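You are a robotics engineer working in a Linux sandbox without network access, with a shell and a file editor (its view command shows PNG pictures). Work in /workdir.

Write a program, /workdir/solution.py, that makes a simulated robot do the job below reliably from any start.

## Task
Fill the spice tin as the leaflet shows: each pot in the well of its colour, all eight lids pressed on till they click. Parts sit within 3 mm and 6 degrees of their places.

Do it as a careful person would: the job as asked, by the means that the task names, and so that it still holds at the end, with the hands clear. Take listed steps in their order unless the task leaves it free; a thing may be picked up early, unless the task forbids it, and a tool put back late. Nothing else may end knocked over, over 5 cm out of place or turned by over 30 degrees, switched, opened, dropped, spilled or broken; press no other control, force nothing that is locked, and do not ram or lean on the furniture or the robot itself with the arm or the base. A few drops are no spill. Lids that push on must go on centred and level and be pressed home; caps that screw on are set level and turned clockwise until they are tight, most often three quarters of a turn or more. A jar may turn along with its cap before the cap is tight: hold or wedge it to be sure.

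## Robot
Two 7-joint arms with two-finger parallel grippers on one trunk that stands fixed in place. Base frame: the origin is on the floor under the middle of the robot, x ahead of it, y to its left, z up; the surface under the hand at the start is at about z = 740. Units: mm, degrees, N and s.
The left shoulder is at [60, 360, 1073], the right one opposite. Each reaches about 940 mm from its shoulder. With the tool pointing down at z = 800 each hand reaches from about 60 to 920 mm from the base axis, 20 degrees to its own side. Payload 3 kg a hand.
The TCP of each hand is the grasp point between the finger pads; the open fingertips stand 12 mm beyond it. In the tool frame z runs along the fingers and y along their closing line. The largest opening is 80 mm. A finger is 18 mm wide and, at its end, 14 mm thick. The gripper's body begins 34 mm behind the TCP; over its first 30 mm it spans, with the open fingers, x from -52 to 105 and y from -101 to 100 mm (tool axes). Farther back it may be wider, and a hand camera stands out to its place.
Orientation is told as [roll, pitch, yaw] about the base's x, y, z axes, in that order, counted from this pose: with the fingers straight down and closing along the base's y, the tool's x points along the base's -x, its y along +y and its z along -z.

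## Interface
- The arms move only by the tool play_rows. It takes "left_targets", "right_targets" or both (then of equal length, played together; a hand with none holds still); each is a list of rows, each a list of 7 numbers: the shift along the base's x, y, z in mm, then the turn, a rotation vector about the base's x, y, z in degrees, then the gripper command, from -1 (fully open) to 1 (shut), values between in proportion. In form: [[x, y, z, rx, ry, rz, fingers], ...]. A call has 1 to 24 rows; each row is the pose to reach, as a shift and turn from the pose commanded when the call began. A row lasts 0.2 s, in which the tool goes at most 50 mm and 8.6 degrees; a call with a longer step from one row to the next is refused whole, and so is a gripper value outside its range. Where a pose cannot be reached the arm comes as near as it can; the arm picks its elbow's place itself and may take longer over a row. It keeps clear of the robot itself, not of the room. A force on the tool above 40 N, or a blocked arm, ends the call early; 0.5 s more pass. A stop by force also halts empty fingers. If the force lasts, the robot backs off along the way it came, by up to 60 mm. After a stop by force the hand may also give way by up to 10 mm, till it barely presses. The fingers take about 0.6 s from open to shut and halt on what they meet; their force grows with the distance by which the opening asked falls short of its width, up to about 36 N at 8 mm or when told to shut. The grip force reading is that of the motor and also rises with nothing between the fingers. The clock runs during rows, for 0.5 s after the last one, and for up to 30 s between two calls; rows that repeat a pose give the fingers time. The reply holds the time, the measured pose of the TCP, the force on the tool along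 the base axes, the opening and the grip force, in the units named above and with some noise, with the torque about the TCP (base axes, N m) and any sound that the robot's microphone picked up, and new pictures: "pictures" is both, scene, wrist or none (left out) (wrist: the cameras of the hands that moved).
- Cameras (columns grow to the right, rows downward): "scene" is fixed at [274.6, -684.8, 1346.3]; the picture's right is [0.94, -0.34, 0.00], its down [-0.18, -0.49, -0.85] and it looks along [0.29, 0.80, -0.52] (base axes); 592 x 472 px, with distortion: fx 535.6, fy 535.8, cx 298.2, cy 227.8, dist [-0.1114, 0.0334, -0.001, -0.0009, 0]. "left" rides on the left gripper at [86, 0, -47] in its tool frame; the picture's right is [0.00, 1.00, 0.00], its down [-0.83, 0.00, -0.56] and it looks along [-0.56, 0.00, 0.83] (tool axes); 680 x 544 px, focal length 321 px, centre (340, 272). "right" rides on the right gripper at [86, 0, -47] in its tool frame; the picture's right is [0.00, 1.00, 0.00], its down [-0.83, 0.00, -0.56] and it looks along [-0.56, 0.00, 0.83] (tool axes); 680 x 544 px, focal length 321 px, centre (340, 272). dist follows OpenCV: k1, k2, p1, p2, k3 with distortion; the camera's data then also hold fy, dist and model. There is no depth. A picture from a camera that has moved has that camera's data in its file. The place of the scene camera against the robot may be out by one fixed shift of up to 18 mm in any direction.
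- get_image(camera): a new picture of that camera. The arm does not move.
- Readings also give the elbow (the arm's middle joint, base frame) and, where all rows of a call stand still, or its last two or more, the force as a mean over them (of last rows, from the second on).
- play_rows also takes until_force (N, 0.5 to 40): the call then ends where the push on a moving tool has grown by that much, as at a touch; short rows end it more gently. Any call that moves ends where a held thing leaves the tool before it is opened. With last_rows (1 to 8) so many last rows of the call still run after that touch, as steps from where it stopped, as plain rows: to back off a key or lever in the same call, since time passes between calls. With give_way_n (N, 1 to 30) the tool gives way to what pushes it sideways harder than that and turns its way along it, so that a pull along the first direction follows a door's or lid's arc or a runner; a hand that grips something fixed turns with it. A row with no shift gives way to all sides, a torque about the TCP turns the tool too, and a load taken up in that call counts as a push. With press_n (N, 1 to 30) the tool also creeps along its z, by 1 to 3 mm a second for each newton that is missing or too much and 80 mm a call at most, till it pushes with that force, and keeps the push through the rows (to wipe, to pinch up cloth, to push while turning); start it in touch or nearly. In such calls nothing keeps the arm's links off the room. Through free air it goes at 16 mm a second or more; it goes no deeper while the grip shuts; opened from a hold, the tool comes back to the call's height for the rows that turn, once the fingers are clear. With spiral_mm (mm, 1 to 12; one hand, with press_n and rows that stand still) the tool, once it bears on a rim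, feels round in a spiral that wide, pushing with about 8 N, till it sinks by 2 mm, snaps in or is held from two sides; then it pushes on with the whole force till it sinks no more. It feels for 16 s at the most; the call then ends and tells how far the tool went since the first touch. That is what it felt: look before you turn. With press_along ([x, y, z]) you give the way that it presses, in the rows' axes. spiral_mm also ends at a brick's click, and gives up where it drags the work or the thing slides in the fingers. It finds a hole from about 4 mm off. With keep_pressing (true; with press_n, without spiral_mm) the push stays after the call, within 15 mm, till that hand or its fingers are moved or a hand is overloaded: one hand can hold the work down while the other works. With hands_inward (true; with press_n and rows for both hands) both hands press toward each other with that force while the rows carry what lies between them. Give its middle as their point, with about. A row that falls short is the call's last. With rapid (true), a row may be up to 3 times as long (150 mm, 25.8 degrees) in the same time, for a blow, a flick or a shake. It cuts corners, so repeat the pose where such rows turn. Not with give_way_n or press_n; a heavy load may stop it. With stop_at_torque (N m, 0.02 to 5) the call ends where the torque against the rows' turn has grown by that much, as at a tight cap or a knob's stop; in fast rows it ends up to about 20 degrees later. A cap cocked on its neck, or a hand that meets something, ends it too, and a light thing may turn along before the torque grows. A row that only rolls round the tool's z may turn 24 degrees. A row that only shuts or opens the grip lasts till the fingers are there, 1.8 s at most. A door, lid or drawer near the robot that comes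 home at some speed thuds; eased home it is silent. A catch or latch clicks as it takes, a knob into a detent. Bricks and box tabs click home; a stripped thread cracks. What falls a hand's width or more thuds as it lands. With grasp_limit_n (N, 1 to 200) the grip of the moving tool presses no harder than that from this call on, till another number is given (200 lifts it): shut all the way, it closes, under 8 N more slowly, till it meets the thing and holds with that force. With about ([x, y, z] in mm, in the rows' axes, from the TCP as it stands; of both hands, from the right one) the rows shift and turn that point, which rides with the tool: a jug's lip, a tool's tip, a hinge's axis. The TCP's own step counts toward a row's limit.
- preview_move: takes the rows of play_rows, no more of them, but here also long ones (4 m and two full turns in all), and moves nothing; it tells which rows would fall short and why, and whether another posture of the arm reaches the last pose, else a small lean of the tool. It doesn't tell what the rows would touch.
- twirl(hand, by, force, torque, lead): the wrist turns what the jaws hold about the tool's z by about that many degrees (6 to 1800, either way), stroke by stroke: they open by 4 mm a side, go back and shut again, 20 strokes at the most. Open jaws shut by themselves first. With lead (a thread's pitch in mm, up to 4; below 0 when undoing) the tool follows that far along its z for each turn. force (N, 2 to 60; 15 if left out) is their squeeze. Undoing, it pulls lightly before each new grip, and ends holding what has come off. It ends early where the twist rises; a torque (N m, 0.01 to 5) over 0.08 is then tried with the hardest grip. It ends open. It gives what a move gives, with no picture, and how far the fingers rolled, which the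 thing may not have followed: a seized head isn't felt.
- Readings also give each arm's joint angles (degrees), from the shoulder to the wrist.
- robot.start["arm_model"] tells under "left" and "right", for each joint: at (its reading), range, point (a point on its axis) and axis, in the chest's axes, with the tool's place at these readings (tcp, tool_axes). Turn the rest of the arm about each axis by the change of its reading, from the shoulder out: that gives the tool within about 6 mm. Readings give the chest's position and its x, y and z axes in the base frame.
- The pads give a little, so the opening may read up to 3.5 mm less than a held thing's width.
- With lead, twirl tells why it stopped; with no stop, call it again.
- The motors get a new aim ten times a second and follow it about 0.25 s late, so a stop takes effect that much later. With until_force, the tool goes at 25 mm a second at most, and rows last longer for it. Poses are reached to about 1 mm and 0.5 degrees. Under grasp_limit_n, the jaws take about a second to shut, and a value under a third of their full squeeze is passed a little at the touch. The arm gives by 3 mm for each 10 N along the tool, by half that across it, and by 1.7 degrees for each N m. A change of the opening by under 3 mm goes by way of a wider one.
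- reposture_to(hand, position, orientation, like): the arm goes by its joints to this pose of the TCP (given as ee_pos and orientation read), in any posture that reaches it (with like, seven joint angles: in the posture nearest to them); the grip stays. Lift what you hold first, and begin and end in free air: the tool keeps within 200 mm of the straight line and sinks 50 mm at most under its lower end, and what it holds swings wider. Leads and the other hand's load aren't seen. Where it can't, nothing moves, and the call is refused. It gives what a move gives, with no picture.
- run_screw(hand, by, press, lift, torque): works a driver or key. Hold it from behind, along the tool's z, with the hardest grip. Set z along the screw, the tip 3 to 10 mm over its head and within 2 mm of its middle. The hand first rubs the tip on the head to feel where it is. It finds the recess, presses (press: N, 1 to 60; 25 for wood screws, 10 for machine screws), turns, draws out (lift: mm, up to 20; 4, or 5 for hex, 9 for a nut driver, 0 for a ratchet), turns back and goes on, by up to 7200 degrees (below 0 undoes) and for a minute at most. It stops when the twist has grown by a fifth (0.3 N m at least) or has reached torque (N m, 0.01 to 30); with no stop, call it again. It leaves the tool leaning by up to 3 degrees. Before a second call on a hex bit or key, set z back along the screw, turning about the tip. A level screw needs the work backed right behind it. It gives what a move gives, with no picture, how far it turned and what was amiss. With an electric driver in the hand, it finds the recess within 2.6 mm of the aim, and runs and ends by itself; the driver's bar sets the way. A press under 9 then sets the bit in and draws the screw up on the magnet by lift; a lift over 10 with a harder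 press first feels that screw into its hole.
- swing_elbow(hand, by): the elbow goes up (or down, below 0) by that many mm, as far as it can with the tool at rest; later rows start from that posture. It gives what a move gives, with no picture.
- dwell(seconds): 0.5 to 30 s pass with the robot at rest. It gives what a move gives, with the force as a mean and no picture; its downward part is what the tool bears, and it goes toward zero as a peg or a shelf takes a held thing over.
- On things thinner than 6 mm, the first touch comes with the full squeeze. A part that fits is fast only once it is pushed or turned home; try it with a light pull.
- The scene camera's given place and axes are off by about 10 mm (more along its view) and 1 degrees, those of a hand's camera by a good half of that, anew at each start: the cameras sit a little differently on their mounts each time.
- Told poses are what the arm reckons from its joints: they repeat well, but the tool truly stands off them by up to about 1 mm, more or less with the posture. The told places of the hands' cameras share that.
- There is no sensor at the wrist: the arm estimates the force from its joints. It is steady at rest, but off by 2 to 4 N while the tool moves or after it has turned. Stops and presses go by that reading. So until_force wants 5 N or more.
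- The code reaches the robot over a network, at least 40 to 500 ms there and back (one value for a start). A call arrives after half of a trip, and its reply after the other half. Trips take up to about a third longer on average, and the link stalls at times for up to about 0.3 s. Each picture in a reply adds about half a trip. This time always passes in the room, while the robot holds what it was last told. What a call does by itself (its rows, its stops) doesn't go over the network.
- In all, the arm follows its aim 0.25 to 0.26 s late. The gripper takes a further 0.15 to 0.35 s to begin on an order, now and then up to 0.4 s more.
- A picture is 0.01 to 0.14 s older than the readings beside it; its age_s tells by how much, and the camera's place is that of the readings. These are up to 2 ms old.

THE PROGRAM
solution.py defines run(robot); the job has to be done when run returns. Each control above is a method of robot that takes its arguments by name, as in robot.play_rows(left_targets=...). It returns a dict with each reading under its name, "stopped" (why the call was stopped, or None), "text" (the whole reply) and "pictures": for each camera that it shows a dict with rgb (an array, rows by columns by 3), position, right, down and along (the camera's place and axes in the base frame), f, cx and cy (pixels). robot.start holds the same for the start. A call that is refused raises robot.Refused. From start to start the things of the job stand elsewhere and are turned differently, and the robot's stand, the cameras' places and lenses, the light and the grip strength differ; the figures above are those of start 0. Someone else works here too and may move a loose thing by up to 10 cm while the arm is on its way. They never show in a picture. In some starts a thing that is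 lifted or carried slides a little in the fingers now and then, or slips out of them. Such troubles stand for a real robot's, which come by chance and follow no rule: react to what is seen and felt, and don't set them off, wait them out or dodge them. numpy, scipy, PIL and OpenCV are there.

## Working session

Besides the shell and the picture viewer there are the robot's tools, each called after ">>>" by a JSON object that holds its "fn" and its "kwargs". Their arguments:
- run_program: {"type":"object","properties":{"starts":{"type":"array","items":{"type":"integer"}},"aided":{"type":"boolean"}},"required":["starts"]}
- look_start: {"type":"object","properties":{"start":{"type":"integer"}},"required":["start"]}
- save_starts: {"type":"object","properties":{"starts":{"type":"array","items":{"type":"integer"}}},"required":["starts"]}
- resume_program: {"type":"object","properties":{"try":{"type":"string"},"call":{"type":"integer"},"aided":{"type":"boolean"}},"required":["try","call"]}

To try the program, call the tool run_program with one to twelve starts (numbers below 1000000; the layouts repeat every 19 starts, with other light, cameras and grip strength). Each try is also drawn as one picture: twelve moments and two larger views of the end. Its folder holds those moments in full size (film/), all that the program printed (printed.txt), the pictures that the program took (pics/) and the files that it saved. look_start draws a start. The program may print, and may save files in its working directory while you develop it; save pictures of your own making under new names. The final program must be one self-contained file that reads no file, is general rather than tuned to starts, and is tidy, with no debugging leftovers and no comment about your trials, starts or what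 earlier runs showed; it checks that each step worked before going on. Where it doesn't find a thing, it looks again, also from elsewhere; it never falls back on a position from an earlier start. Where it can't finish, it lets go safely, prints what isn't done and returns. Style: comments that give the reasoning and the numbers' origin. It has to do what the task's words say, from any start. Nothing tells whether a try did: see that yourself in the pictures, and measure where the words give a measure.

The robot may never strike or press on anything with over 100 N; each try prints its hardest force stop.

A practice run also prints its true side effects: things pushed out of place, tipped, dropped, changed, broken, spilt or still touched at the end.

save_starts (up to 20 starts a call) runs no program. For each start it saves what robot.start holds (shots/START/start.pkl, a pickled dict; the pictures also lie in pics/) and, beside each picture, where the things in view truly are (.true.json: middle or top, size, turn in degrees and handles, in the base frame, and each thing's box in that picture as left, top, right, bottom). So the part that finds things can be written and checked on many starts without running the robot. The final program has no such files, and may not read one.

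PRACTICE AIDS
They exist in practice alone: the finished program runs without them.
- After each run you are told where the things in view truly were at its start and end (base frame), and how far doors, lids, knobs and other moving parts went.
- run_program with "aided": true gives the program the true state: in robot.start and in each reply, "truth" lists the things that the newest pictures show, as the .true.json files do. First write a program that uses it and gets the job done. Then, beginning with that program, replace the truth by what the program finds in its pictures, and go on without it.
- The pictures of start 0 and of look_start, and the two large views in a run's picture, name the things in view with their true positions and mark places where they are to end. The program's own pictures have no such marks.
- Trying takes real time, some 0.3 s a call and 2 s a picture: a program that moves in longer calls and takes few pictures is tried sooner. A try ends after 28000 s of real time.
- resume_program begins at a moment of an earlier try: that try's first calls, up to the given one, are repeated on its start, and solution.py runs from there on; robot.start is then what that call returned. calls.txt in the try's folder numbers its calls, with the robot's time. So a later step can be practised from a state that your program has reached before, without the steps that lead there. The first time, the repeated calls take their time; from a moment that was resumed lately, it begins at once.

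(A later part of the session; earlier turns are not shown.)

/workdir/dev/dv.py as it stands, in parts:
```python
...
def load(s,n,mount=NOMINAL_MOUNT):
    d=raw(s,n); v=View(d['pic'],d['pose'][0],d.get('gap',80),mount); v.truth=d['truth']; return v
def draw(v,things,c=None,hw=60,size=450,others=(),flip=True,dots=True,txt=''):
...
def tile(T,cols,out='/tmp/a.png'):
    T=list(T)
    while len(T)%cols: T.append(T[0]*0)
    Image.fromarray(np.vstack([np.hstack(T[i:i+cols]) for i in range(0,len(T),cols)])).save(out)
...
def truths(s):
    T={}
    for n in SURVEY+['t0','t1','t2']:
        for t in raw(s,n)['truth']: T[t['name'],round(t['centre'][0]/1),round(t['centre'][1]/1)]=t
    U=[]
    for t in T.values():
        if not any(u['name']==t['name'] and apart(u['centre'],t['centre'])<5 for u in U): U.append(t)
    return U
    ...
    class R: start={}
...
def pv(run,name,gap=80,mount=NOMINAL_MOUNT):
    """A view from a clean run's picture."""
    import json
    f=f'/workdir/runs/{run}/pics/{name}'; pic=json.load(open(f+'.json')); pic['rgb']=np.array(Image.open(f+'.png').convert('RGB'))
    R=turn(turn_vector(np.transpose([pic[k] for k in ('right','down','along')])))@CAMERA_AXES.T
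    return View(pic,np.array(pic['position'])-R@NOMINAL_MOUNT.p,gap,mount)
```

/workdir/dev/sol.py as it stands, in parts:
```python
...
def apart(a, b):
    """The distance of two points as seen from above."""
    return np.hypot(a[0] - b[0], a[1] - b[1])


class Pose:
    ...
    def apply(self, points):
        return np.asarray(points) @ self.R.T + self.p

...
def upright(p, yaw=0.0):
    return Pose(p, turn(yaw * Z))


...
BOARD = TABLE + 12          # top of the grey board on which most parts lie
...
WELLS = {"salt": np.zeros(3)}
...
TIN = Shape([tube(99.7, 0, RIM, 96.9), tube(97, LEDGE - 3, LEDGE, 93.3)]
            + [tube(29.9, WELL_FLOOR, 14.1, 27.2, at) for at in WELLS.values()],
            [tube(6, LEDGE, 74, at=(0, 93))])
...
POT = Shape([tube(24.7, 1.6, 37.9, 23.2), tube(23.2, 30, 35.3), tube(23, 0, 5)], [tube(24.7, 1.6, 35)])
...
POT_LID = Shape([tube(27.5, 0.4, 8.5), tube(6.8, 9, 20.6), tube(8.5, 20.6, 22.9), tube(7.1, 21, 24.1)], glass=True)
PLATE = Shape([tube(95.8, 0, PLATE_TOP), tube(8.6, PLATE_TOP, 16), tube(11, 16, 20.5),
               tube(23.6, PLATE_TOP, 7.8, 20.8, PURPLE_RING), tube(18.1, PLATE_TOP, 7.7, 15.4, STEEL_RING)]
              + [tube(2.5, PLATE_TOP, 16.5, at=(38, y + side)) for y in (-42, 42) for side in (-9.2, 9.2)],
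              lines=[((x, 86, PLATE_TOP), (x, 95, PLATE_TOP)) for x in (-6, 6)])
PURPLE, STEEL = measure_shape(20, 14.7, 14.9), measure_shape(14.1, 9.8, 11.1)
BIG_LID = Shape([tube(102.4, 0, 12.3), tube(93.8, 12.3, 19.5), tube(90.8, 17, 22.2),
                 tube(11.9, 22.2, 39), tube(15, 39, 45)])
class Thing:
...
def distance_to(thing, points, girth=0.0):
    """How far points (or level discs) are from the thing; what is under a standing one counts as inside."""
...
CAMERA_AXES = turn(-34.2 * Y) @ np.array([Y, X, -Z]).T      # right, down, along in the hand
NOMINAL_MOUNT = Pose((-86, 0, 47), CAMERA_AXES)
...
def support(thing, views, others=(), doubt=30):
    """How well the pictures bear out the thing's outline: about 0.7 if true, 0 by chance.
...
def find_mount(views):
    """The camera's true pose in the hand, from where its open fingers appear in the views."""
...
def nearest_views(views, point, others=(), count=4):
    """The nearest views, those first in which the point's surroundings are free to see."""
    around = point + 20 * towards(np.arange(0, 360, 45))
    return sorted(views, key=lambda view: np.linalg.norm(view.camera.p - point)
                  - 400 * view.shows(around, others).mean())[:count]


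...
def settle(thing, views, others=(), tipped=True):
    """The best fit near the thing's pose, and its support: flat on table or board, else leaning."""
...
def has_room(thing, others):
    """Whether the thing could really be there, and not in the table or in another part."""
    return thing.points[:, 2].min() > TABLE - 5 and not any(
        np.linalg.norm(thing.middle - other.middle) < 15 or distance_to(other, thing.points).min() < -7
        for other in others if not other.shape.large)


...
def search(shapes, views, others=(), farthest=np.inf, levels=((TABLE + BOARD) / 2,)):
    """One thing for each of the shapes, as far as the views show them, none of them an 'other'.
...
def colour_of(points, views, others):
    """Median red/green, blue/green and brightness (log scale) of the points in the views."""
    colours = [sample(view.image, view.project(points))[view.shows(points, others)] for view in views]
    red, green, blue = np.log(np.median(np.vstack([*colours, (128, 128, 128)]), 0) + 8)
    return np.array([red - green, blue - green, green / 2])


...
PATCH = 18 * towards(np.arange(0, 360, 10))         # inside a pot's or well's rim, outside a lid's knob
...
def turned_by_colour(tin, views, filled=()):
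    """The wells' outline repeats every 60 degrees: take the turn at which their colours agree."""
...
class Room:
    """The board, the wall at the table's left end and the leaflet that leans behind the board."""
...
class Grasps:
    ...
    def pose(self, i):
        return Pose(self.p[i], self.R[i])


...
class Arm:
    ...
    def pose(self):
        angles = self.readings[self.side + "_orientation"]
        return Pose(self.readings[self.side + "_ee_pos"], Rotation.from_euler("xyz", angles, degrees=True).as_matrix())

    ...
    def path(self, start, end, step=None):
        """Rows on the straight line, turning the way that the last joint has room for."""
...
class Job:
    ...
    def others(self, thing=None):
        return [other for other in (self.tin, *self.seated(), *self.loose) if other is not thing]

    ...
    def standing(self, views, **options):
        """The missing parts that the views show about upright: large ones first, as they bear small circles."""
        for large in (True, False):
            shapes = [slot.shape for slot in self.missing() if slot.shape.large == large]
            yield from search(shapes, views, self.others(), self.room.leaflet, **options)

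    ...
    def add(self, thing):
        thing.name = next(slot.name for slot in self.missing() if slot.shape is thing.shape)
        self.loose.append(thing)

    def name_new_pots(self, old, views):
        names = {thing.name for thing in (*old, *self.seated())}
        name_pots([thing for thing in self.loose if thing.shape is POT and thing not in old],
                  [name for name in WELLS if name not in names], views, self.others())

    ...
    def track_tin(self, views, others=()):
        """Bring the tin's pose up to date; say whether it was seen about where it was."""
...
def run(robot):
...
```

>>> {"fn": "run_program", "kwargs": {"starts": [221,222,223,224,225,226,227,228,229,230,231,232]}}

```text
start 221: the program ran to its end; ended at 888 s after 500 calls; force stops 0; side effects: none; picture: runs/040_start221/film.png
truly, at the start (base frame, mm): round spice tin middle [688.0, 14.0, 790.0], turned 5.0 degrees; salt pot middle [571.0, 503.0, 759.0], turned -125.0 degrees; chilli pot middle [432.0, -163.0, 759.0], turned -27.0 degrees; turmeric pot middle [418.0, 29.0, 759.0], turned 88.0 degrees; mustard pot middle [443.0, 347.0, 759.0], turned -28.0 degrees; curry leaf pot middle [569.0, -202.0, 771.0], turned -10.0 degrees; dal pot middle [563.0, 398.0, 771.0], turned 19.0 degrees; cumin pot middle [508.0, -285.0, 771.0], turned 65.0 degrees; small steel measure middle [740.0, 240.0, 757.0], turned 18.0 degrees; purple measure middle [431.0, -268.0, 747.0], turned 95.0 degrees; notched inner plate middle [743.0, 408.0, 762.0], turned 160.0 degrees; pot lid middle [434.0, 462.0, 752.0], turned -22.0 degrees; pot lid middle [638.0, 194.0, 764.0], turned 5.0 degrees; pot lid middle [556.0, 268.0, 764.0], turned 160.0 degrees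; pot lid middle [517.0, -85.0, 764.0], turned 166.0 degrees; pot lid middle [424.0, -64.0, 752.0], turned 149.0 degrees
truly, at the end (base frame, mm): round spice tin middle [688.0, 14.0, 790.0], turned 5.0 degrees; small steel measure middle [694.0, -28.0, 822.0], turned 5.0 degrees; purple measure middle [684.0, 56.0, 824.0], turned 5.0 degrees; notched inner plate middle [689.0, 14.0, 824.0], turned 5.0 degrees; big round lid middle [688.0, 14.0, 842.0], turned -69.0 degrees
chilli pot's lid: it is not where it was
The tin is filled and shut.

start 222: the program ran to its end; ended at 1192 s after 516 calls; force stops 0; side effects: none; picture: runs/040_start222/film.png
truly, at the start (base frame, mm): round spice tin middle [785.0, 80.0, 790.0], turned -90.0 degrees; salt pot middle [530.0, 406.0, 759.0], turned -5.0 degrees; chilli pot middle [658.0, -231.0, 771.0], turned -154.0 degrees; turmeric pot middle [617.0, 236.0, 771.0], turned -90.0 degrees; mustard pot middle [889.0, 306.0, 771.0], turned 103.0 degrees; curry leaf pot middle [532.0, -132.0, 759.0], turned 26.0 degrees; dal pot middle [522.0, 268.0, 759.0], turned 134.0 degrees; cumin pot middle [731.0, -79.0, 771.0], turned 60.0 degrees; small steel measure middle [784.0, 275.0, 757.0], turned 25.0 degrees; purple measure middle [834.0, -79.0, 759.0], turned 170.0 degrees; notched inner plate middle [706.0, 487.0, 762.0], turned 31.0 degrees; pot lid middle [527.0, 476.0, 752.0], turned -180.0 degrees; pot lid middle [530.0, 112.0, 752.0], turned -104.0 degrees; pot lid middle [633.0, 143.0, 764.0], turned -48.0 degrees; pot lid middle [594.0, -51.0, 764.0], turned 169.0 degrees; pot lid middle [535.0, -365.0, 752.0], turned -46.0 degrees
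truly, at the end (base frame, mm): round spice tin middle [784.0, 80.0, 790.0], turned -92.0 degrees; small steel measure middle [743.0, 80.0, 822.0], turned -92.0 degrees; purple measure middle [827.0, 81.0, 824.0], turned -91.0 degrees; notched inner plate middle [785.0, 80.0, 824.0], turned -92.0 degrees; big round lid middle [784.0, 80.0, 842.0], turned -66.0 degrees
chilli pot: it is not where it was
The tin is filled and shut.

start 223: the program ran to its end; ended at 870 s after 488 calls; force stops 0; side effects: none; picture: runs/040_start223/film.png
truly, at the start (base frame, mm): round spice tin middle [685.0, 180.0, 790.0], turned -90.0 degrees; salt pot middle [539.0, 651.0, 759.0], turned 38.0 degrees; chilli pot middle [537.0, 32.0, 771.0], turned -149.0 degrees; turmeric pot middle [438.0, 493.0, 759.0], turned -137.0 degrees; mustard pot middle [612.0, 331.0, 771.0], turned -71.0 degrees; curry leaf pot middle [544.0, -295.0, 759.0], turned 25.0 degrees; dal pot middle [426.0, 378.0, 759.0], turned -96.0 degrees; cumin pot middle [422.0, 111.0, 759.0], turned -3.0 degrees; small steel measure middle [741.0, 352.0, 757.0], turned -3.0 degrees; purple measure middle [694.0, 31.0, 759.0], turned 14.0 degrees; notched inner plate middle [714.0, 533.0, 762.0], turned -3.0 degrees; pot lid middle [424.0, 582.0, 752.0], turned -45.0 degrees; pot lid middle [459.0, 268.0, 758.0], turned -72.0 degrees; pot lid middle [508.0, 151.0, 764.0], turned 114.0 degrees; pot lid middle [505.0, 359.0, 764.0], turned -41.0 degrees; pot lid middle [419.0, 15.0, 752.0], turned -70.0 degrees
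truly, at the end (base frame, mm): round spice tin middle [685.0, 180.0, 790.0], turned -90.0 degrees; small steel measure middle [644.0, 178.0, 822.0], turned -90.0 degrees; purple measure middle [728.0, 182.0, 824.0], turned -90.0 degrees; notched inner plate middle [686.0, 179.0, 824.0], turned -90.0 degrees; big round lid middle [685.0, 180.0, 842.0], turned 115.0 degrees
The tin is filled and shut.

start 224: the program ran to its end; ended at 899 s after 491 calls; force stops 0; side effects: none; picture: runs/040_start224/film.png
truly, at the start (base frame, mm): round spice tin middle [667.0, 102.0, 790.0], turned 1.0 degrees; salt pot middle [514.0, 107.0, 771.0], turned -178.0 degrees; chilli pot middle [436.0, 23.0, 759.0], turned -98.0 degrees; turmeric pot middle [446.0, 424.0, 759.0], turned 117.0 degrees; mustard pot middle [593.0, 343.0, 771.0], turned 29.0 degrees; curry leaf pot middle [454.0, -238.0, 759.0], turned 98.0 degrees; dal pot middle [426.0, 252.0, 759.0], turned -46.0 degrees; cumin pot middle [534.0, -82.0, 771.0], turned 113.0 degrees; small steel measure middle [732.0, 232.0, 757.0], turned 0.0 degrees; purple measure middle [729.0, -72.0, 759.0], turned 0.0 degrees; notched inner plate middle [777.0, 450.0, 762.0], turned 176.0 degrees; pot lid middle [571.0, 556.0, 752.0], turned 7.0 degrees; pot lid middle [518.0, -1.0, 764.0], turned 171.0 degrees; pot lid middle [436.0, 114.0, 752.0], turned -136.0 degrees; pot lid middle [527.0, -231.0, 764.0], turned -5.0 degrees; pot lid middle [535.0, -158.0, 764.0], turned 174.0 degrees
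truly, at the end (base frame, mm): round spice tin middle [667.0, 102.0, 790.0], turned 1.0 degrees; small steel measure middle [668.0, 59.0, 822.0], turned 1.0 degrees; purple measure middle [664.0, 143.0, 824.0], turned 1.0 degrees; notched inner plate middle [667.0, 101.0, 824.0], turned 1.0 degrees; big round lid middle [667.0, 102.0, 842.0], turned -65.0 degrees
The tin is filled and shut.

start 225: the program ran to its end; ended at 1079 s after 514 calls; force stops 0; side effects: none; picture: runs/040_start225/film.png
truly, at the start (base frame, mm): round spice tin middle [735.0, 80.0, 790.0], turned -90.0 degrees; salt pot middle [658.0, 543.0, 759.0], turned -179.0 degrees; chilli pot middle [626.0, -185.0, 771.0], turned -87.0 degrees; turmeric pot middle [584.0, 403.0, 771.0], turned -136.0 degrees; mustard pot middle [559.0, 164.0, 771.0], turned 15.0 degrees; curry leaf pot middle [655.0, -401.0, 759.0], turned 163.0 degrees; dal pot middle [483.0, 305.0, 759.0], turned 45.0 degrees; cumin pot middle [470.0, -167.0, 759.0], turned -100.0 degrees; small steel measure middle [476.0, 230.0, 745.0], turned -180.0 degrees; purple measure middle [779.0, -72.0, 759.0], turned 0.0 degrees; notched inner plate middle [767.0, 392.0, 762.0], turned -90.0 degrees; pot lid middle [590.0, 246.0, 764.0], turned 64.0 degrees; pot lid middle [477.0, 455.0, 752.0], turned -58.0 degrees; pot lid middle [567.0, 80.0, 764.0], turned -90.0 degrees; pot lid middle [487.0, 40.0, 752.0], turned -1.0 degrees; pot lid middle [475.0, 122.0, 752.0], turned 72.0 degrees
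truly, at the end (base frame, mm): round spice tin middle [735.0, 80.0, 790.0], turned -90.0 degrees; small steel measure middle [694.0, 80.0, 822.0], turned -90.0 degrees; purple measure middle [778.0, 81.0, 824.0], turned -90.0 degrees; notched inner plate middle [736.0, 81.0, 824.0], turned -90.0 degrees; big round lid middle [735.0, 80.0, 842.0], turned -72.0 degrees
chilli pot: it is not where it was
The tin is filled and shut.

start 226: the program ran to its end; ended at 974 s after 498 calls; force stops 0; side effects: none; picture: runs/040_start226/film.png
truly, at the start (base frame, mm): round spice tin middle [651.0, 226.0, 790.0], turned 95.0 degrees; salt pot middle [536.0, 656.0, 771.0], turned 15.0 degrees; chilli pot middle [564.0, -22.0, 771.0], turned -14.0 degrees; turmeric pot middle [456.0, 314.0, 759.0], turned -176.0 degrees; mustard pot middle [425.0, 567.0, 759.0], turned 57.0 degrees; curry leaf pot middle [489.0, -109.0, 771.0], turned 53.0 degrees; dal pot middle [423.0, 483.0, 759.0], turned 114.0 degrees; cumin pot middle [593.0, 65.0, 771.0], turned -90.0 degrees; small steel measure middle [709.0, 415.0, 757.0], turned -171.0 degrees; purple measure middle [729.0, 78.0, 759.0], turned 0.0 degrees; notched inner plate middle [759.0, 559.0, 762.0], turned -6.0 degrees; pot lid middle [602.0, 449.0, 764.0], turned 138.0 degrees; pot lid middle [418.0, 123.0, 752.0], turned 76.0 degrees; pot lid middle [422.0, 233.0, 752.0], turned 60.0 degrees; pot lid middle [418.0, 11.0, 752.0], turned 7.0 degrees; pot lid middle [517.0, 74.0, 764.0], turned -90.0 degrees
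truly, at the end (base frame, mm): round spice tin middle [651.0, 226.0, 790.0], turned 95.0 degrees; big round lid middle [651.0, 226.0, 842.0], turned -71.0 degrees
cumin pot: it is not where it was
The tin is filled and shut.

start 227: the program ran to its end; ended at 1017 s after 526 calls; force stops 0; side effects: none; picture: runs/040_start227/film.png
truly, at the start (base frame, mm): round spice tin middle [790.0, 78.0, 790.0], turned -90.0 degrees; salt pot middle [643.0, 467.0, 771.0], turned -126.0 degrees; chilli pot middle [590.0, -133.0, 771.0], turned -4.0 degrees; turmeric pot middle [543.0, 331.0, 759.0], turned 103.0 degrees; mustard pot middle [618.0, 216.0, 771.0], turned -174.0 degrees; curry leaf pot middle [527.0, -341.0, 759.0], turned -34.0 degrees; dal pot middle [524.0, 446.0, 759.0], turned 137.0 degrees; cumin pot middle [525.0, -232.0, 759.0], turned 167.0 degrees; small steel measure middle [838.0, 229.0, 757.0], turned 0.0 degrees; purple measure middle [823.0, -82.0, 759.0], turned -166.0 degrees; notched inner plate middle [858.0, 447.0, 762.0], turned 14.0 degrees; pot lid middle [630.0, 138.0, 764.0], turned 74.0 degrees; pot lid middle [552.0, -20.0, 752.0], turned -75.0 degrees; pot lid middle [665.0, -72.0, 764.0], turned 99.0 degrees; pot lid middle [634.0, 43.0, 764.0], turned 163.0 degrees; pot lid middle [530.0, 121.0, 752.0], turned 95.0 degrees
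truly, at the end (base frame, mm): round spice tin middle [788.0, 79.0, 790.0], turned -90.0 degrees; small steel measure middle [747.0, 78.0, 822.0], turned -91.0 degrees; purple measure middle [832.0, 81.0, 824.0], turned -91.0 degrees; notched inner plate middle [789.0, 79.0, 824.0], turned -91.0 degrees; big round lid middle [788.0, 79.0, 842.0], turned -66.0 degrees
The tin is filled and shut.

start 228: the program ran to its end; ended at 970 s after 527 calls; force stops 0; side effects: none; picture: runs/040_start228/film.png
truly, at the start (base frame, mm): round spice tin middle [735.0, 180.0, 790.0], turned -90.0 degrees; salt pot middle [591.0, 503.0, 771.0], turned 25.0 degrees; chilli pot middle [477.0, 57.0, 759.0], turned 161.0 degrees; turmeric pot middle [585.0, 259.0, 771.0], turned 87.0 degrees; mustard pot middle [661.0, 331.0, 771.0], turned 130.0 degrees; curry leaf pot middle [559.0, -243.0, 771.0], turned -158.0 degrees; dal pot middle [556.0, 601.0, 771.0], turned -78.0 degrees; cumin pot middle [643.0, 15.0, 771.0], turned -90.0 degrees; small steel measure middle [782.0, 332.0, 757.0], turned 0.0 degrees; purple measure middle [779.0, 28.0, 759.0], turned 0.0 degrees; notched inner plate middle [793.0, 586.0, 762.0], turned 37.0 degrees; pot lid middle [474.0, 356.0, 752.0], turned 172.0 degrees; pot lid middle [494.0, 269.0, 752.0], turned 3.0 degrees; pot lid middle [578.0, 373.0, 764.0], turned 99.0 degrees; pot lid middle [479.0, -34.0, 752.0], turned -112.0 degrees; pot lid middle [588.0, -154.0, 764.0], turned 3.0 degrees
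truly, at the end (base frame, mm): round spice tin middle [735.0, 180.0, 790.0], turned -90.0 degrees; small steel measure middle [692.0, 179.0, 822.0], turned -90.0 degrees; purple measure middle [778.0, 182.0, 824.0], turned -90.0 degrees; notched inner plate middle [735.0, 180.0, 824.0], turned -90.0 degrees; big round lid middle [735.0, 180.0, 842.0], turned 38.0 degrees
cumin pot: the hand cannot get at it
The tin is filled and shut.

start 229: the program ran to its end; ended at 1000 s after 539 calls; force stops 0; side effects: none; picture: runs/040_start229/film.png
truly, at the start (base frame, mm): round spice tin middle [685.0, 130.0, 790.0], turned -90.0 degrees; salt pot middle [484.0, 597.0, 759.0], turned -44.0 degrees; chilli pot middle [517.0, -104.0, 771.0], turned -90.0 degrees; turmeric pot middle [537.0, 265.0, 771.0], turned 21.0 degrees; mustard pot middle [431.0, 259.0, 759.0], turned 90.0 degrees; curry leaf pot middle [435.0, -107.0, 759.0], turned -73.0 degrees; dal pot middle [470.0, 461.0, 767.0], turned -147.0 degrees; cumin pot middle [593.0, -35.0, 771.0], turned -90.0 degrees; small steel measure middle [638.0, 300.0, 757.0], turned 179.0 degrees; purple measure middle [729.0, -22.0, 759.0], turned 0.0 degrees; notched inner plate middle [666.0, 437.0, 762.0], turned 95.0 degrees; pot lid middle [460.0, 350.0, 758.0], turned -172.0 degrees; pot lid middle [418.0, 87.0, 752.0], turned -33.0 degrees; pot lid middle [517.0, 130.0, 764.0], turned -90.0 degrees; pot lid middle [508.0, 0.0, 764.0], turned 99.0 degrees; pot lid middle [418.0, -20.0, 752.0], turned 15.0 degrees
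truly, at the end (base frame, mm): round spice tin middle [685.0, 130.0, 790.0], turned -90.0 degrees; small steel measure middle [645.0, 129.0, 822.0], turned -91.0 degrees; purple measure middle [728.0, 132.0, 824.0], turned -90.0 degrees; notched inner plate middle [686.0, 130.0, 824.0], turned -90.0 degrees; big round lid middle [685.0, 130.0, 842.0], turned -73.0 degrees
curry leaf pot: it is not where it was
The tin is filled and shut.

start 230: the program ran to its end; ended at 1235 s after 656 calls; force stops 0; side effects: none; picture: runs/040_start230/film.png
truly, at the start (base frame, mm): round spice tin middle [685.0, 30.0, 790.0], turned -90.0 degrees; salt pot middle [510.0, 498.0, 759.0], turned 17.0 degrees; chilli pot middle [424.0, -49.0, 759.0], turned 155.0 degrees; turmeric pot middle [541.0, 322.0, 771.0], turned -43.0 degrees; mustard pot middle [439.0, 141.0, 759.0], turned -12.0 degrees; curry leaf pot middle [607.0, -200.0, 771.0], turned -91.0 degrees; dal pot middle [600.0, 499.0, 759.0], turned 162.0 degrees; cumin pot middle [433.0, -384.0, 759.0], turned 76.0 degrees; small steel measure middle [732.0, 182.0, 757.0], turned 0.0 degrees; purple measure middle [729.0, -122.0, 759.0], turned 0.0 degrees; notched inner plate middle [717.0, 342.0, 762.0], turned -90.0 degrees; pot lid middle [440.0, 60.0, 752.0], turned -115.0 degrees; pot lid middle [433.0, 303.0, 752.0], turned -29.0 degrees; pot lid middle [528.0, 59.0, 764.0], turned -136.0 degrees; pot lid middle [433.0, -180.0, 752.0], turned 139.0 degrees; pot lid middle [517.0, -126.0, 764.0], turned -90.0 degrees
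truly, at the end (base frame, mm): round spice tin middle [685.0, 30.0, 790.0], turned -90.0 degrees; small steel measure middle [644.0, 29.0, 822.0], turned -90.0 degrees; big round lid middle [685.0, 30.0, 842.0], turned -150.0 degrees
cumin pot: it slipped out of the fingers
steel measure: it slipped out of the fingers
The tin is filled and shut.

start 231: the program ran to its end; ended at 952 s after 516 calls; force stops 0; side effects: none; picture: runs/040_start231/film.png
truly, at the start (base frame, mm): round spice tin middle [685.0, 80.0, 790.0], turned -90.0 degrees; salt pot middle [589.0, 427.0, 771.0], turned 51.0 degrees; chilli pot middle [453.0, -156.0, 759.0], turned -26.0 degrees; turmeric pot middle [512.0, 173.0, 771.0], turned 68.0 degrees; mustard pot middle [435.0, 171.0, 759.0], turned 70.0 degrees; curry leaf pot middle [543.0, -120.0, 771.0], turned 37.0 degrees; dal pot middle [595.0, 324.0, 771.0], turned -33.0 degrees; cumin pot middle [505.0, -44.0, 771.0], turned -3.0 degrees; small steel measure middle [782.0, 285.0, 757.0], turned -60.0 degrees; purple measure middle [729.0, -72.0, 759.0], turned 0.0 degrees; notched inner plate middle [765.0, 469.0, 762.0], turned 76.0 degrees; pot lid middle [517.0, 314.0, 764.0], turned -90.0 degrees; pot lid middle [505.0, 72.0, 764.0], turned 36.0 degrees; pot lid middle [431.0, 385.0, 752.0], turned 14.0 degrees; pot lid middle [430.0, 251.0, 752.0], turned -69.0 degrees; pot lid middle [423.0, -241.0, 752.0], turned -114.0 degrees
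truly, at the end (base frame, mm): round spice tin middle [685.0, 80.0, 790.0], turned -90.0 degrees; small steel measure middle [643.0, 78.0, 822.0], turned -90.0 degrees; purple measure middle [726.0, 81.0, 824.0], turned -90.0 degrees; notched inner plate middle [685.0, 79.0, 824.0], turned -90.0 degrees; big round lid middle [685.0, 80.0, 842.0], turned -68.0 degrees
turmeric pot's lid: it is not where it was
The tin is filled and shut.

start 232: the program ran to its end; ended at 921 s after 511 calls; force stops 0; side effects: none; picture: runs/040_start232/film.png
truly, at the start (base frame, mm): round spice tin middle [679.0, 142.0, 790.0], turned -89.0 degrees; salt pot middle [562.0, 523.0, 771.0], turned -109.0 degrees; chilli pot middle [426.0, -35.0, 759.0], turned 1.0 degrees; turmeric pot middle [453.0, 50.0, 759.0], turned 143.0 degrees; mustard pot middle [450.0, 501.0, 759.0], turned 103.0 degrees; curry leaf pot middle [560.0, -44.0, 771.0], turned -144.0 degrees; dal pot middle [526.0, 342.0, 771.0], turned 157.0 degrees; cumin pot middle [555.0, -343.0, 759.0], turned 156.0 degrees; small steel measure middle [699.0, 283.0, 757.0], turned -3.0 degrees; purple measure middle [678.0, 2.0, 759.0], turned 178.0 degrees; notched inner plate middle [734.0, 500.0, 762.0], turned -11.0 degrees; pot lid middle [428.0, 366.0, 752.0], turned -55.0 degrees; pot lid middle [434.0, 139.0, 752.0], turned -121.0 degrees; pot lid middle [419.0, 263.0, 752.0], turned 154.0 degrees; pot lid middle [427.0, -184.0, 752.0], turned 53.0 degrees; pot lid middle [522.0, 192.0, 764.0], turned 108.0 degrees
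truly, at the end (base frame, mm): round spice tin middle [680.0, 143.0, 790.0], turned -89.0 degrees; small steel measure middle [638.0, 141.0, 822.0], turned -89.0 degrees; purple measure middle [722.0, 146.0, 824.0], turned -89.0 degrees; notched inner plate middle [680.0, 143.0, 824.0], turned -89.0 degrees; big round lid middle [680.0, 143.0, 842.0], turned -69.0 degrees
salt pot: it slipped out of the fingers
The tin is filled and shut.
```

```bash
cd /workdir && cat dev/inside.py | head -40; python3 dev/inside.py 040 221:688,14 222:784,80 223:685,180 224:667,102 225:735,80 226:651,226 && cp /tmp/a.png /tmp/a1.png; python3 dev/inside.py 040 227:788,79 228:735,180 229:685,130 230:685,30 231:685,80 232:680,143 && cp /tmp/a.png /tmp/a2.png
```

```text
"""inside.py RUN start:x,y ... : the tin from above before the first pot, before the plate, before the big lid."""
import os,sys,glob,json; sys.path.insert(0,'/workdir/dev')
from dv import *
def flat(f,c,z,n=212):
    d=json.load(open(f)); im=np.array(Image.open(f[:-4]+'png').convert('RGB'))
    g=np.linspace(112,-112,n); P=np.dstack([c[0]+g[:,None]+0*g,c[1]+g+0*g[:,None],np.full((n,n),z)])-d['position']
    q=P@np.array([d['right'],d['down'],d['along']]).T; uv=np.float32(q[...,:2]/q[...,2:]*d['f']+(d['cx'],d['cy']))
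    return cv2.remap(im,uv,None,cv2.INTER_LINEAR)
T=[]
for a in sys.argv[2:]:
    s,c=a.split(':'); c=np.array(eval(c),float)
    F=sorted((f for f in glob.glob(f'/workdir/runs/{sys.argv[1]}_start{s}/pics/*.json') if 'scene' not in f and 'true' not in f),key=lambda f:int(f.split('/')[-1].split('_')[0]))
    D=[json.load(open(f)) for f in F]
    def aim(d,z): p,a=np.array(d['position']),np.array(d['along']); return p+a*(z-p[2])/a[2]
    V=[i for i,d in enumerate(D) if abs(d['position'][2]-989)<4 and abs(d['along'][2]+.827)<.01 and apart(aim(d,863),c)<95]
    def sat(i):
        im=cv2.GaussianBlur(flat(F[i],c,805),(0,0),1)[45:-45,45:-45].astype(float).sum(2); return (abs(np.log((im+9)/np.median(im+9)))<.07).mean()
    pairs=[i for i in V if i-1 in V]
    pots=list(itertools.takewhile(lambda i:sat(i)<float(os.environ.get("SAT",.42)),pairs))
    first=min(range(2,24),key=lambda i:apart(D[i]['position'],c)+np.mean(flat(F[i],c,756).sum(2)==0)*1e3+.5*apart(aim(D[i],756),c))
    ims=[flat(F[first],c,756),flat(F[pots[-1] if pots else pairs[0]],c,792),flat(F[pairs[-1]],c,822)]
    ims=[(255*(x/255.)**.75).astype(np.uint8) for x in ims]
    cv2.putText(ims[0],s,(2,14),0,.5,(255,255,0)); T+=ims
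tile(T,6)
```

View /tmp/a1.png

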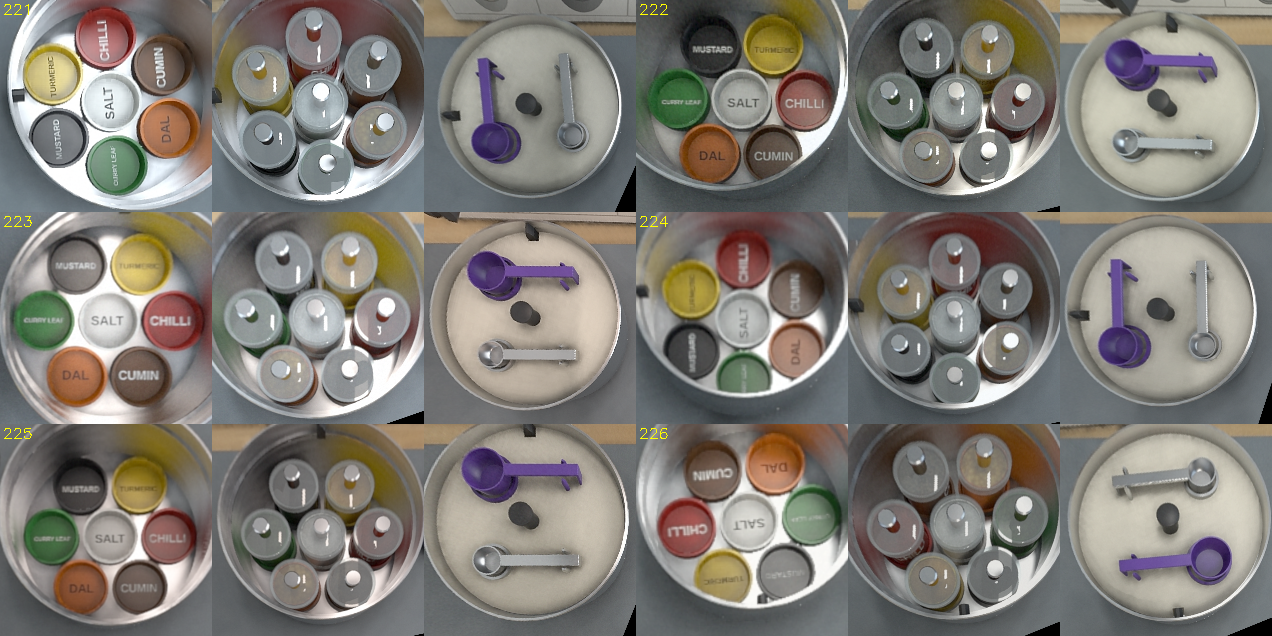

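View /tmp/a2.png

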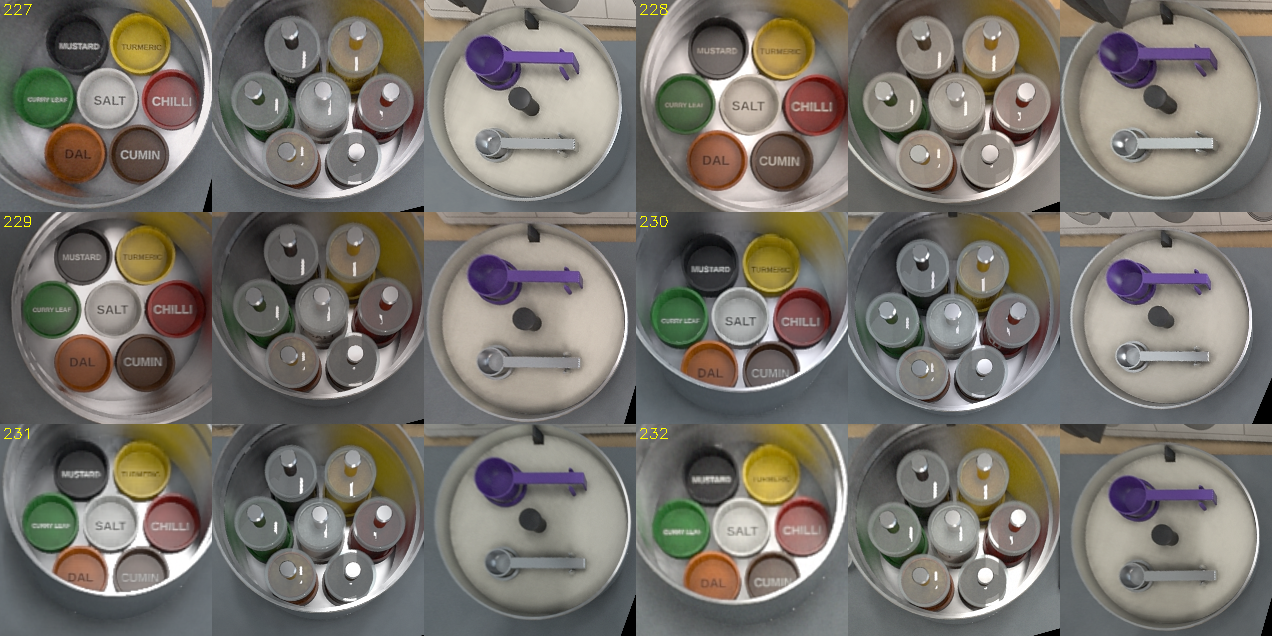

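```bash
cd /workdir && cat > dev/t040.py <<'E'
import sys,glob,json; sys.path.insert(0,'/workdir/dev')
from dv import *
S={221:((688,14,5),(443,347),(508,-285)),222:((785,80,-90),(889,306),(731,-79)),223:((685,180,-90),(612,331),(422,111)),224:((667,102,1),(593,343),(534,-82)),
225:((735,80,-90),(559,164),(470,-167)),226:((651,226,95),(425,567),(593,65)),227:((790,78,-90),(618,216),(525,-232)),228:((735,180,-90),(661,331),(643,15)),
229:((685,130,-90),(431,259),(593,-35)),230:((685,30,-90),(439,141),(433,-384)),231:((685,80,-90),(435,171),(505,-44)),232:((679,142,-89),(450,501),(555,-343))}
def tcps(s):
    out=[]
    for f in sorted((f for f in glob.glob(f'/workdir/runs/040_start{s}/pics/*.json') if 'scene' not in f),key=lambda f:int(f.split('/')[-1].split('_')[0])):
        d=json.load(open(f)); R=np.transpose([d[k] for k in ('right','down','along')])@CAMERA_AXES.T
        out.append((f.split('/')[-1][:-5],np.array(d['position'])-R@NOMINAL_MOUNT.p))
    return out
if __name__=='__main__':
  for s,(t,m,c) in S.items():
    T=tcps(s); tin=upright((*t[:2],BOARD),t[2]); res=[]
    for name,p in (('mustard',m),('cumin',c)):
        i=next((i for i,(n,q) in enumerate(T) if apart(q,p)<22 and q[2]<830),None)
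        if i is None: res.append((name,None)); continue
        q=T[i+2][1]; w=min(WELLS,key=lambda w:apart(tin.apply(WELLS[w]),q)); res.append((name,'->',w,int(apart(tin.apply(WELLS[w]),q))))
    print(s,res)
  print([(n,*np.int32(q).tolist()) for n,q in tcps(228) if 140<int(n.split('_')[0])<240])
E
python3 dev/t040.py
```

```text
221 [('mustard', '->', 'mustard', 1), ('cumin', '->', 'cumin', 1)]
222 [('mustard', '->', 'mustard', 2), ('cumin', '->', 'cumin', 0)]
223 [('mustard', '->', 'mustard', 0), ('cumin', '->', 'cumin', 0)]
224 [('mustard', '->', 'mustard', 0), ('cumin', '->', 'cumin', 0)]
225 [('mustard', '->', 'mustard', 0), ('cumin', '->', 'cumin', 0)]
226 [('mustard', '->', 'mustard', 1), ('cumin', '->', 'salt', 29)]
227 [('mustard', '->', 'mustard', 2), ('cumin', '->', 'cumin', 0)]
228 [('mustard', '->', 'cumin', 0), ('cumin', '->', 'mustard', 0)]
229 [('mustard', '->', 'mustard', 1), ('cumin', '->', 'cumin', 0)]
230 [('mustard', '->', 'mustard', 0), ('cumin', '->', 'salt', 29)]
231 [('mustard', '->', 'mustard', 1), ('cumin', '->', 'cumin', 1)]
232 [('mustard', '->', 'mustard', 1), ('cumin', '->', 'cumin', 2)]
[('142_left', 561, -241, 881), ('144_left', 559, -242, 824), ('151_left', 735, 242, 888), ('154_left', 734, 243, 830), ('160_left', 735, 243, 881), ('164_left', 476, 57, 869), ('166_left', 476, 56, 810), ('172_left', 735, 117, 889), ('174_left', 734, 115, 826), ('181_left', 735, 116, 877), ('185_left', 557, 601, 880), ('187_left', 556, 600, 822), ('193_left', 680, 211, 889), ('195_left', 680, 211, 826), ('202_left', 678, 211, 877), ('206_left', 706, 187, 943), ('208_left', 705, 187, 942), ('214_left', 719, 147, 854), ('217_left', 678, 188, 854), ('221_left', 640, 147, 854), ('224_left', 665, 109, 855), ('226_left', 665, 109, 855), ('228_right', 341, -370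, 1080), ('230_left', 521, -11, 991), ('233_left', 521, 58, 990), ('235_left', 701, 129, 990), ('237_left', 641, 197, 991), ('239_left', 701, 268, 990)]
```

View /workdir/runs/040_start228/film.png

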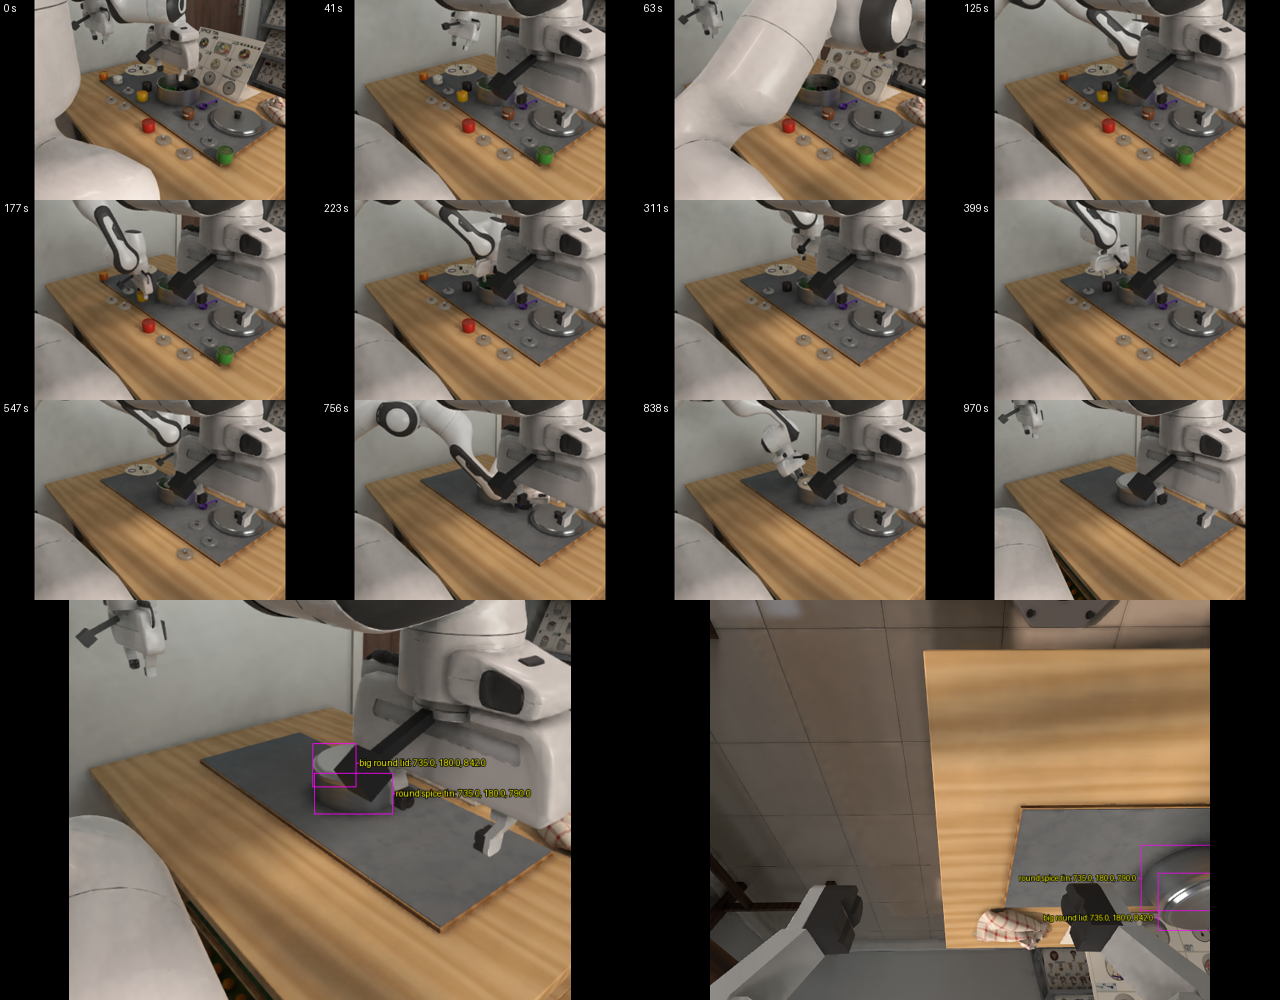

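```bash
cd /workdir && cat > dev/replay.py <<'E'
import sys,glob,os; sys.path.insert(0,'/workdir/dev')
from dv import *
def survey_views(r):
    """Job and views as at the end of the first scan of a clean run."""
    ALL=sorted((os.path.basename(f)[:-4] for f in glob.glob(f'/workdir/runs/{r}/pics/*.png')),key=lambda n:int(n.split('_')[0]))
    ALL=[n for n in ALL if int(n.split('_')[0])>0]
    M={}; first=[]
    for s in ('left','right'):
        N=[n for n in ALL if n.endswith(s)][:3]
        M[s]=find_mount([pv(r,n) for n in N])[0]
    def V(n,gap=80):
        v=pv(r,n,gap,M[n.split('_')[1]]); v.n=n; return v
    first=[V(n) for n in ALL[:6]]; views=list(first)
    for n in ALL[8:]:
        v=V(n)
        if abs(v.hand.p[2]-990)>5: break
        views.append(v)
    class R: start={}
    j=Job(R); tin=search([TIN],first)[0]
    j.tin=Thing('tin',TIN,turned_by_colour(tin,nearest_views(first,tin.middle)).pose); j.room=Room(first,tin); j.track_tin(views)
    j.V,j.ALL=V,ALL
    return j,views
if __name__=='__main__':
    j,views=survey_views(sys.argv[1])
    for t in j.standing(views): j.add(t)
    j.name_new_pots([],views); T=[]
    for t in j.loose:
        if t.shape is POT:
            near=nearest_views(views,t.middle,j.others(t)); c=colour_of(t.pose.apply(PATCH+36.5*Z),nearest_views(views,t.middle),j.others())
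            print(t.name,t.pose.p,round(t.pose.tilt),round(support(t,near,j.others(t)),2),has_room(t,j.others(t)),round(distance_to(j.tin,t.points).min()),c)
            T.append(draw(near[0],[t],t.middle,70,300,txt=t.name))
    t=Thing('',POT,upright((661,331,BOARD))); near=nearest_views(views,t.middle,[j.tin]); t,s=settle(t,near,[j.tin]); print('true mustard',t.pose.p,s)
    T.append(draw(near[0],[t],t.middle,70,300,txt='true'))
    tile(T,4)
E
time python3 dev/replay.py 040_start228; ls shots | head -30 | tr '\n' ' '; ls data | tr '\n' ' '
```

```text
curry leaf [ 560.87 -243.03  752.  ] 0 0.8 True 333 [-0.12 -0.46  2.26]
chilli [477.41  56.16 740.  ] 0 0.79 True 161 [ 0.93 -0.27  2.09]
turmeric [584.85 258.5  752.  ] 0 0.83 True 45 [ 0.4  -1.27  2.38]
dal [556.55 600.77 752.  ] 0 0.77 True 333 [ 0.32 -0.86  2.35]
salt [591.52 502.58 752.  ] 0 0.74 True 229 [ 0.04 -0.08  2.56]
cumin [643.94  15.93 752.  ] 0 0.67 True 63 [ 0.22 -0.23  2.24]
mustard [661.49 330.79 752.  ] 0 0.6 True 44 [ 0.18 -0.1   1.89]
true mustard [661.48 330.83 752.  ] 0.6041323298591681
0 1 10 11 12 13 14 15 16 17 18 2 3 4 5 6 7 8 9 19 20 21 22 23 24 25 26 27 28 29 30 31 32 33 34 35 36 37 
real	0m26.528s
user	0m26.261s
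sys	0m1.028s
```

View /tmp/a.png

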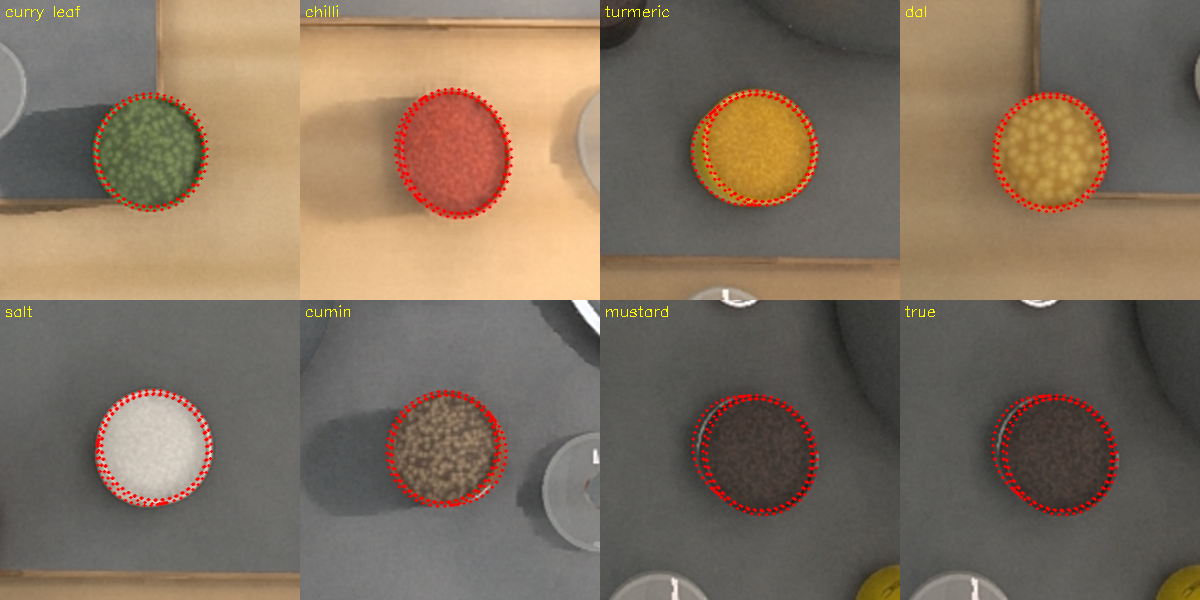

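```bash
cd /workdir && cat > dev/t228.py <<'E'
from replay import *
j,views=survey_views('040_start228'); print([v.n for v in views],j.ALL[18:30])
L=search([PLATE,BIG_LID],views,[j.tin],j.room.leaflet); T=[]
F=search([POT]*10+[POT_LID]*7+[PURPLE,STEEL],views,[j.tin]+L,j.room.leaflet)
for t in F:
    o=[x for x in [j.tin]+L+F if x is not t]; near=nearest_views(views,t.middle,o); s=support(t,near,o)
    if s<.7:
        print([k for k in ('POT','POT_LID','PURPLE','STEEL') if globals()[k] is t.shape],t.pose.p,round(t.pose.tilt),round(s,2),round(support(t,near,o,300),2),has_room(t,o),round(distance_to(j.tin,t.points).min()),colour_of(t.pose.apply(PATCH+36.5*Z),nearest_views(views,t.middle),o))
        T.append(draw(near[0],[t],t.middle,90,300))
tile(T,4)
E
cat > dev/audit.py <<'E'
"""audit.py RUN... : for each well, the true start pot that was last gripped before the hand went down into it."""
import sys,glob,json; sys.path.insert(0,'/workdir/dev')
from dv import *
def tcps(r):
    out=[]
    for f in sorted((f for f in glob.glob(f'{r}/pics/*.json') if 'scene' not in f and 'true' not in f),key=lambda f:int(f.split('/')[-1].split('_')[0])):
        d=json.load(open(f)); R=np.transpose([d[k] for k in ('right','down','along')])@CAMERA_AXES.T
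        out.append((f.split('/')[-1][:-5],np.array(d['position'])-R@NOMINAL_MOUNT.p))
    return out
CACHE={}
def layout(k):
    if k not in CACHE: CACHE[k]=truths(k+19)
    return CACHE[k]
if __name__=='__main__':
 for run in sys.argv[1:]:
  for r in sorted(glob.glob(f'/workdir/runs/{run}_start*')):
    s=int(r.split('start')[-1]); U=layout(s%19); t=[u for u in U if 'tin' in u['name']][0]; tin=upright((*t['centre'][:2],BOARD),t['yaw'])
    pots={u['name'][:-4]:u['centre'] for u in U if u['name'].endswith(' pot')}; assert len(pots)==7
    T=[q for n,q in tcps(r) if q[2]<842]; got={}; held='?'
    for q in T:
        w=min(WELLS,key=lambda w:apart(tin.apply(WELLS[w]),q))
        if apart(q,tin.p)<100:
            if apart(tin.apply(WELLS[w]),q)<12 and w not in got: got[w]=held
        else:
            p=min(pots,key=lambda p:apart(pots[p],q)); held=p if apart(pots[p],q)<25 else '?'
        if len(got)==7: break
    print(run,s,len(got),{w:p for w,p in got.items() if w!=p} or 'ok')
E
(python3 dev/audit.py 027 032 034 040 > /tmp/audit.txt 2>&1 &); cd dev; time python3 t228.py; cat /tmp/audit.txt
```

```text
['006_left', '008_left', '011_left', '016_right', '018_right', '020_right', '030_left', '032_left', '035_left', '037_left', '039_left', '042_left', '044_left', '046_left', '050_left', '057_right', '059_right', '061_right', '064_right', '066_right'] ['059_right', '061_right', '064_right', '066_right', '074_left', '076_left', '083_left', '085_left', '087_left', '095_left', '099_left', '101_left']
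['POT_LID'] [ 489.49 -137.88  740.  ] 0 0.67 0.48 True 274 [ 0.09 -0.15  2.47]
['POT'] [643.94  15.93 752.  ] 0 0.67 0.46 True 63 [ 0.22 -0.23  2.24]
['POT'] [661.49 330.79 752.  ] 0 0.6 0.43 True 44 [ 0.18 -0.1   1.89]
['POT'] [676.73 214.96 738.88] 16 0.64 0.42 False -1 [ 0.64 -0.55  1.99]
027 155 7 ok
027 156 7 ok
027 157 7 ok
027 158 7 ok
027 159 7 ok
027 160 7 ok
027 161 7 ok
027 162 7 {'curry leaf': '?', 'dal': '?'}
027 163 7 {'curry leaf': '?', 'dal': '?'}
027 164 7 {'curry leaf': '?'}
027 165 7 ok
027 166 7 {'curry leaf': '?'}
032 186 0 ok
032 187 7 {'curry leaf': '?'}
032 188 7 ok
032 189 7 {'curry leaf': '?'}
032 190 7 ok
032 191 7 {'curry leaf': '?'}
032 192 0 ok
032 193 7 ok
032 194 7 {'salt': '?'}
032 195 7 {'cumin': '?'}
032 196 7 ok
032 201 7 {'curry leaf': '?'}
034 209 7 ok
034 210 7 {'chilli': '?'}
034 211 7 {'turmeric': '?'}
034 212 7 {'salt': '?'}
034 213 7 {'curry leaf': '?'}
034 214 7 ok
034 215 7 ok
034 216 7 {'salt': '?'}
034 217 7 ok
034 218 7 ok
034 219 7 {'curry leaf': '?'}
034 220 7 {'dal': '?'}
040 221 7 ok
040 222 7 {'chilli': '?'}
040 223 7 {'curry leaf': '?'}
040 224 7 ok
040 225 7 {'chilli': '?', 'curry leaf': '?'}
040 226 7 {'cumin': '?'}
040 227 7 {'curry leaf': '?'}
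040 228 7 {'mustard': 'cumin', 'cumin': 'mustard'}
040 229 7 {'curry leaf': '?'}
040 230 7 ok
040 231 7 ok
040 232 7 ok
real	0m25.816s
user	0m24.691s
sys	0m1.019s
```

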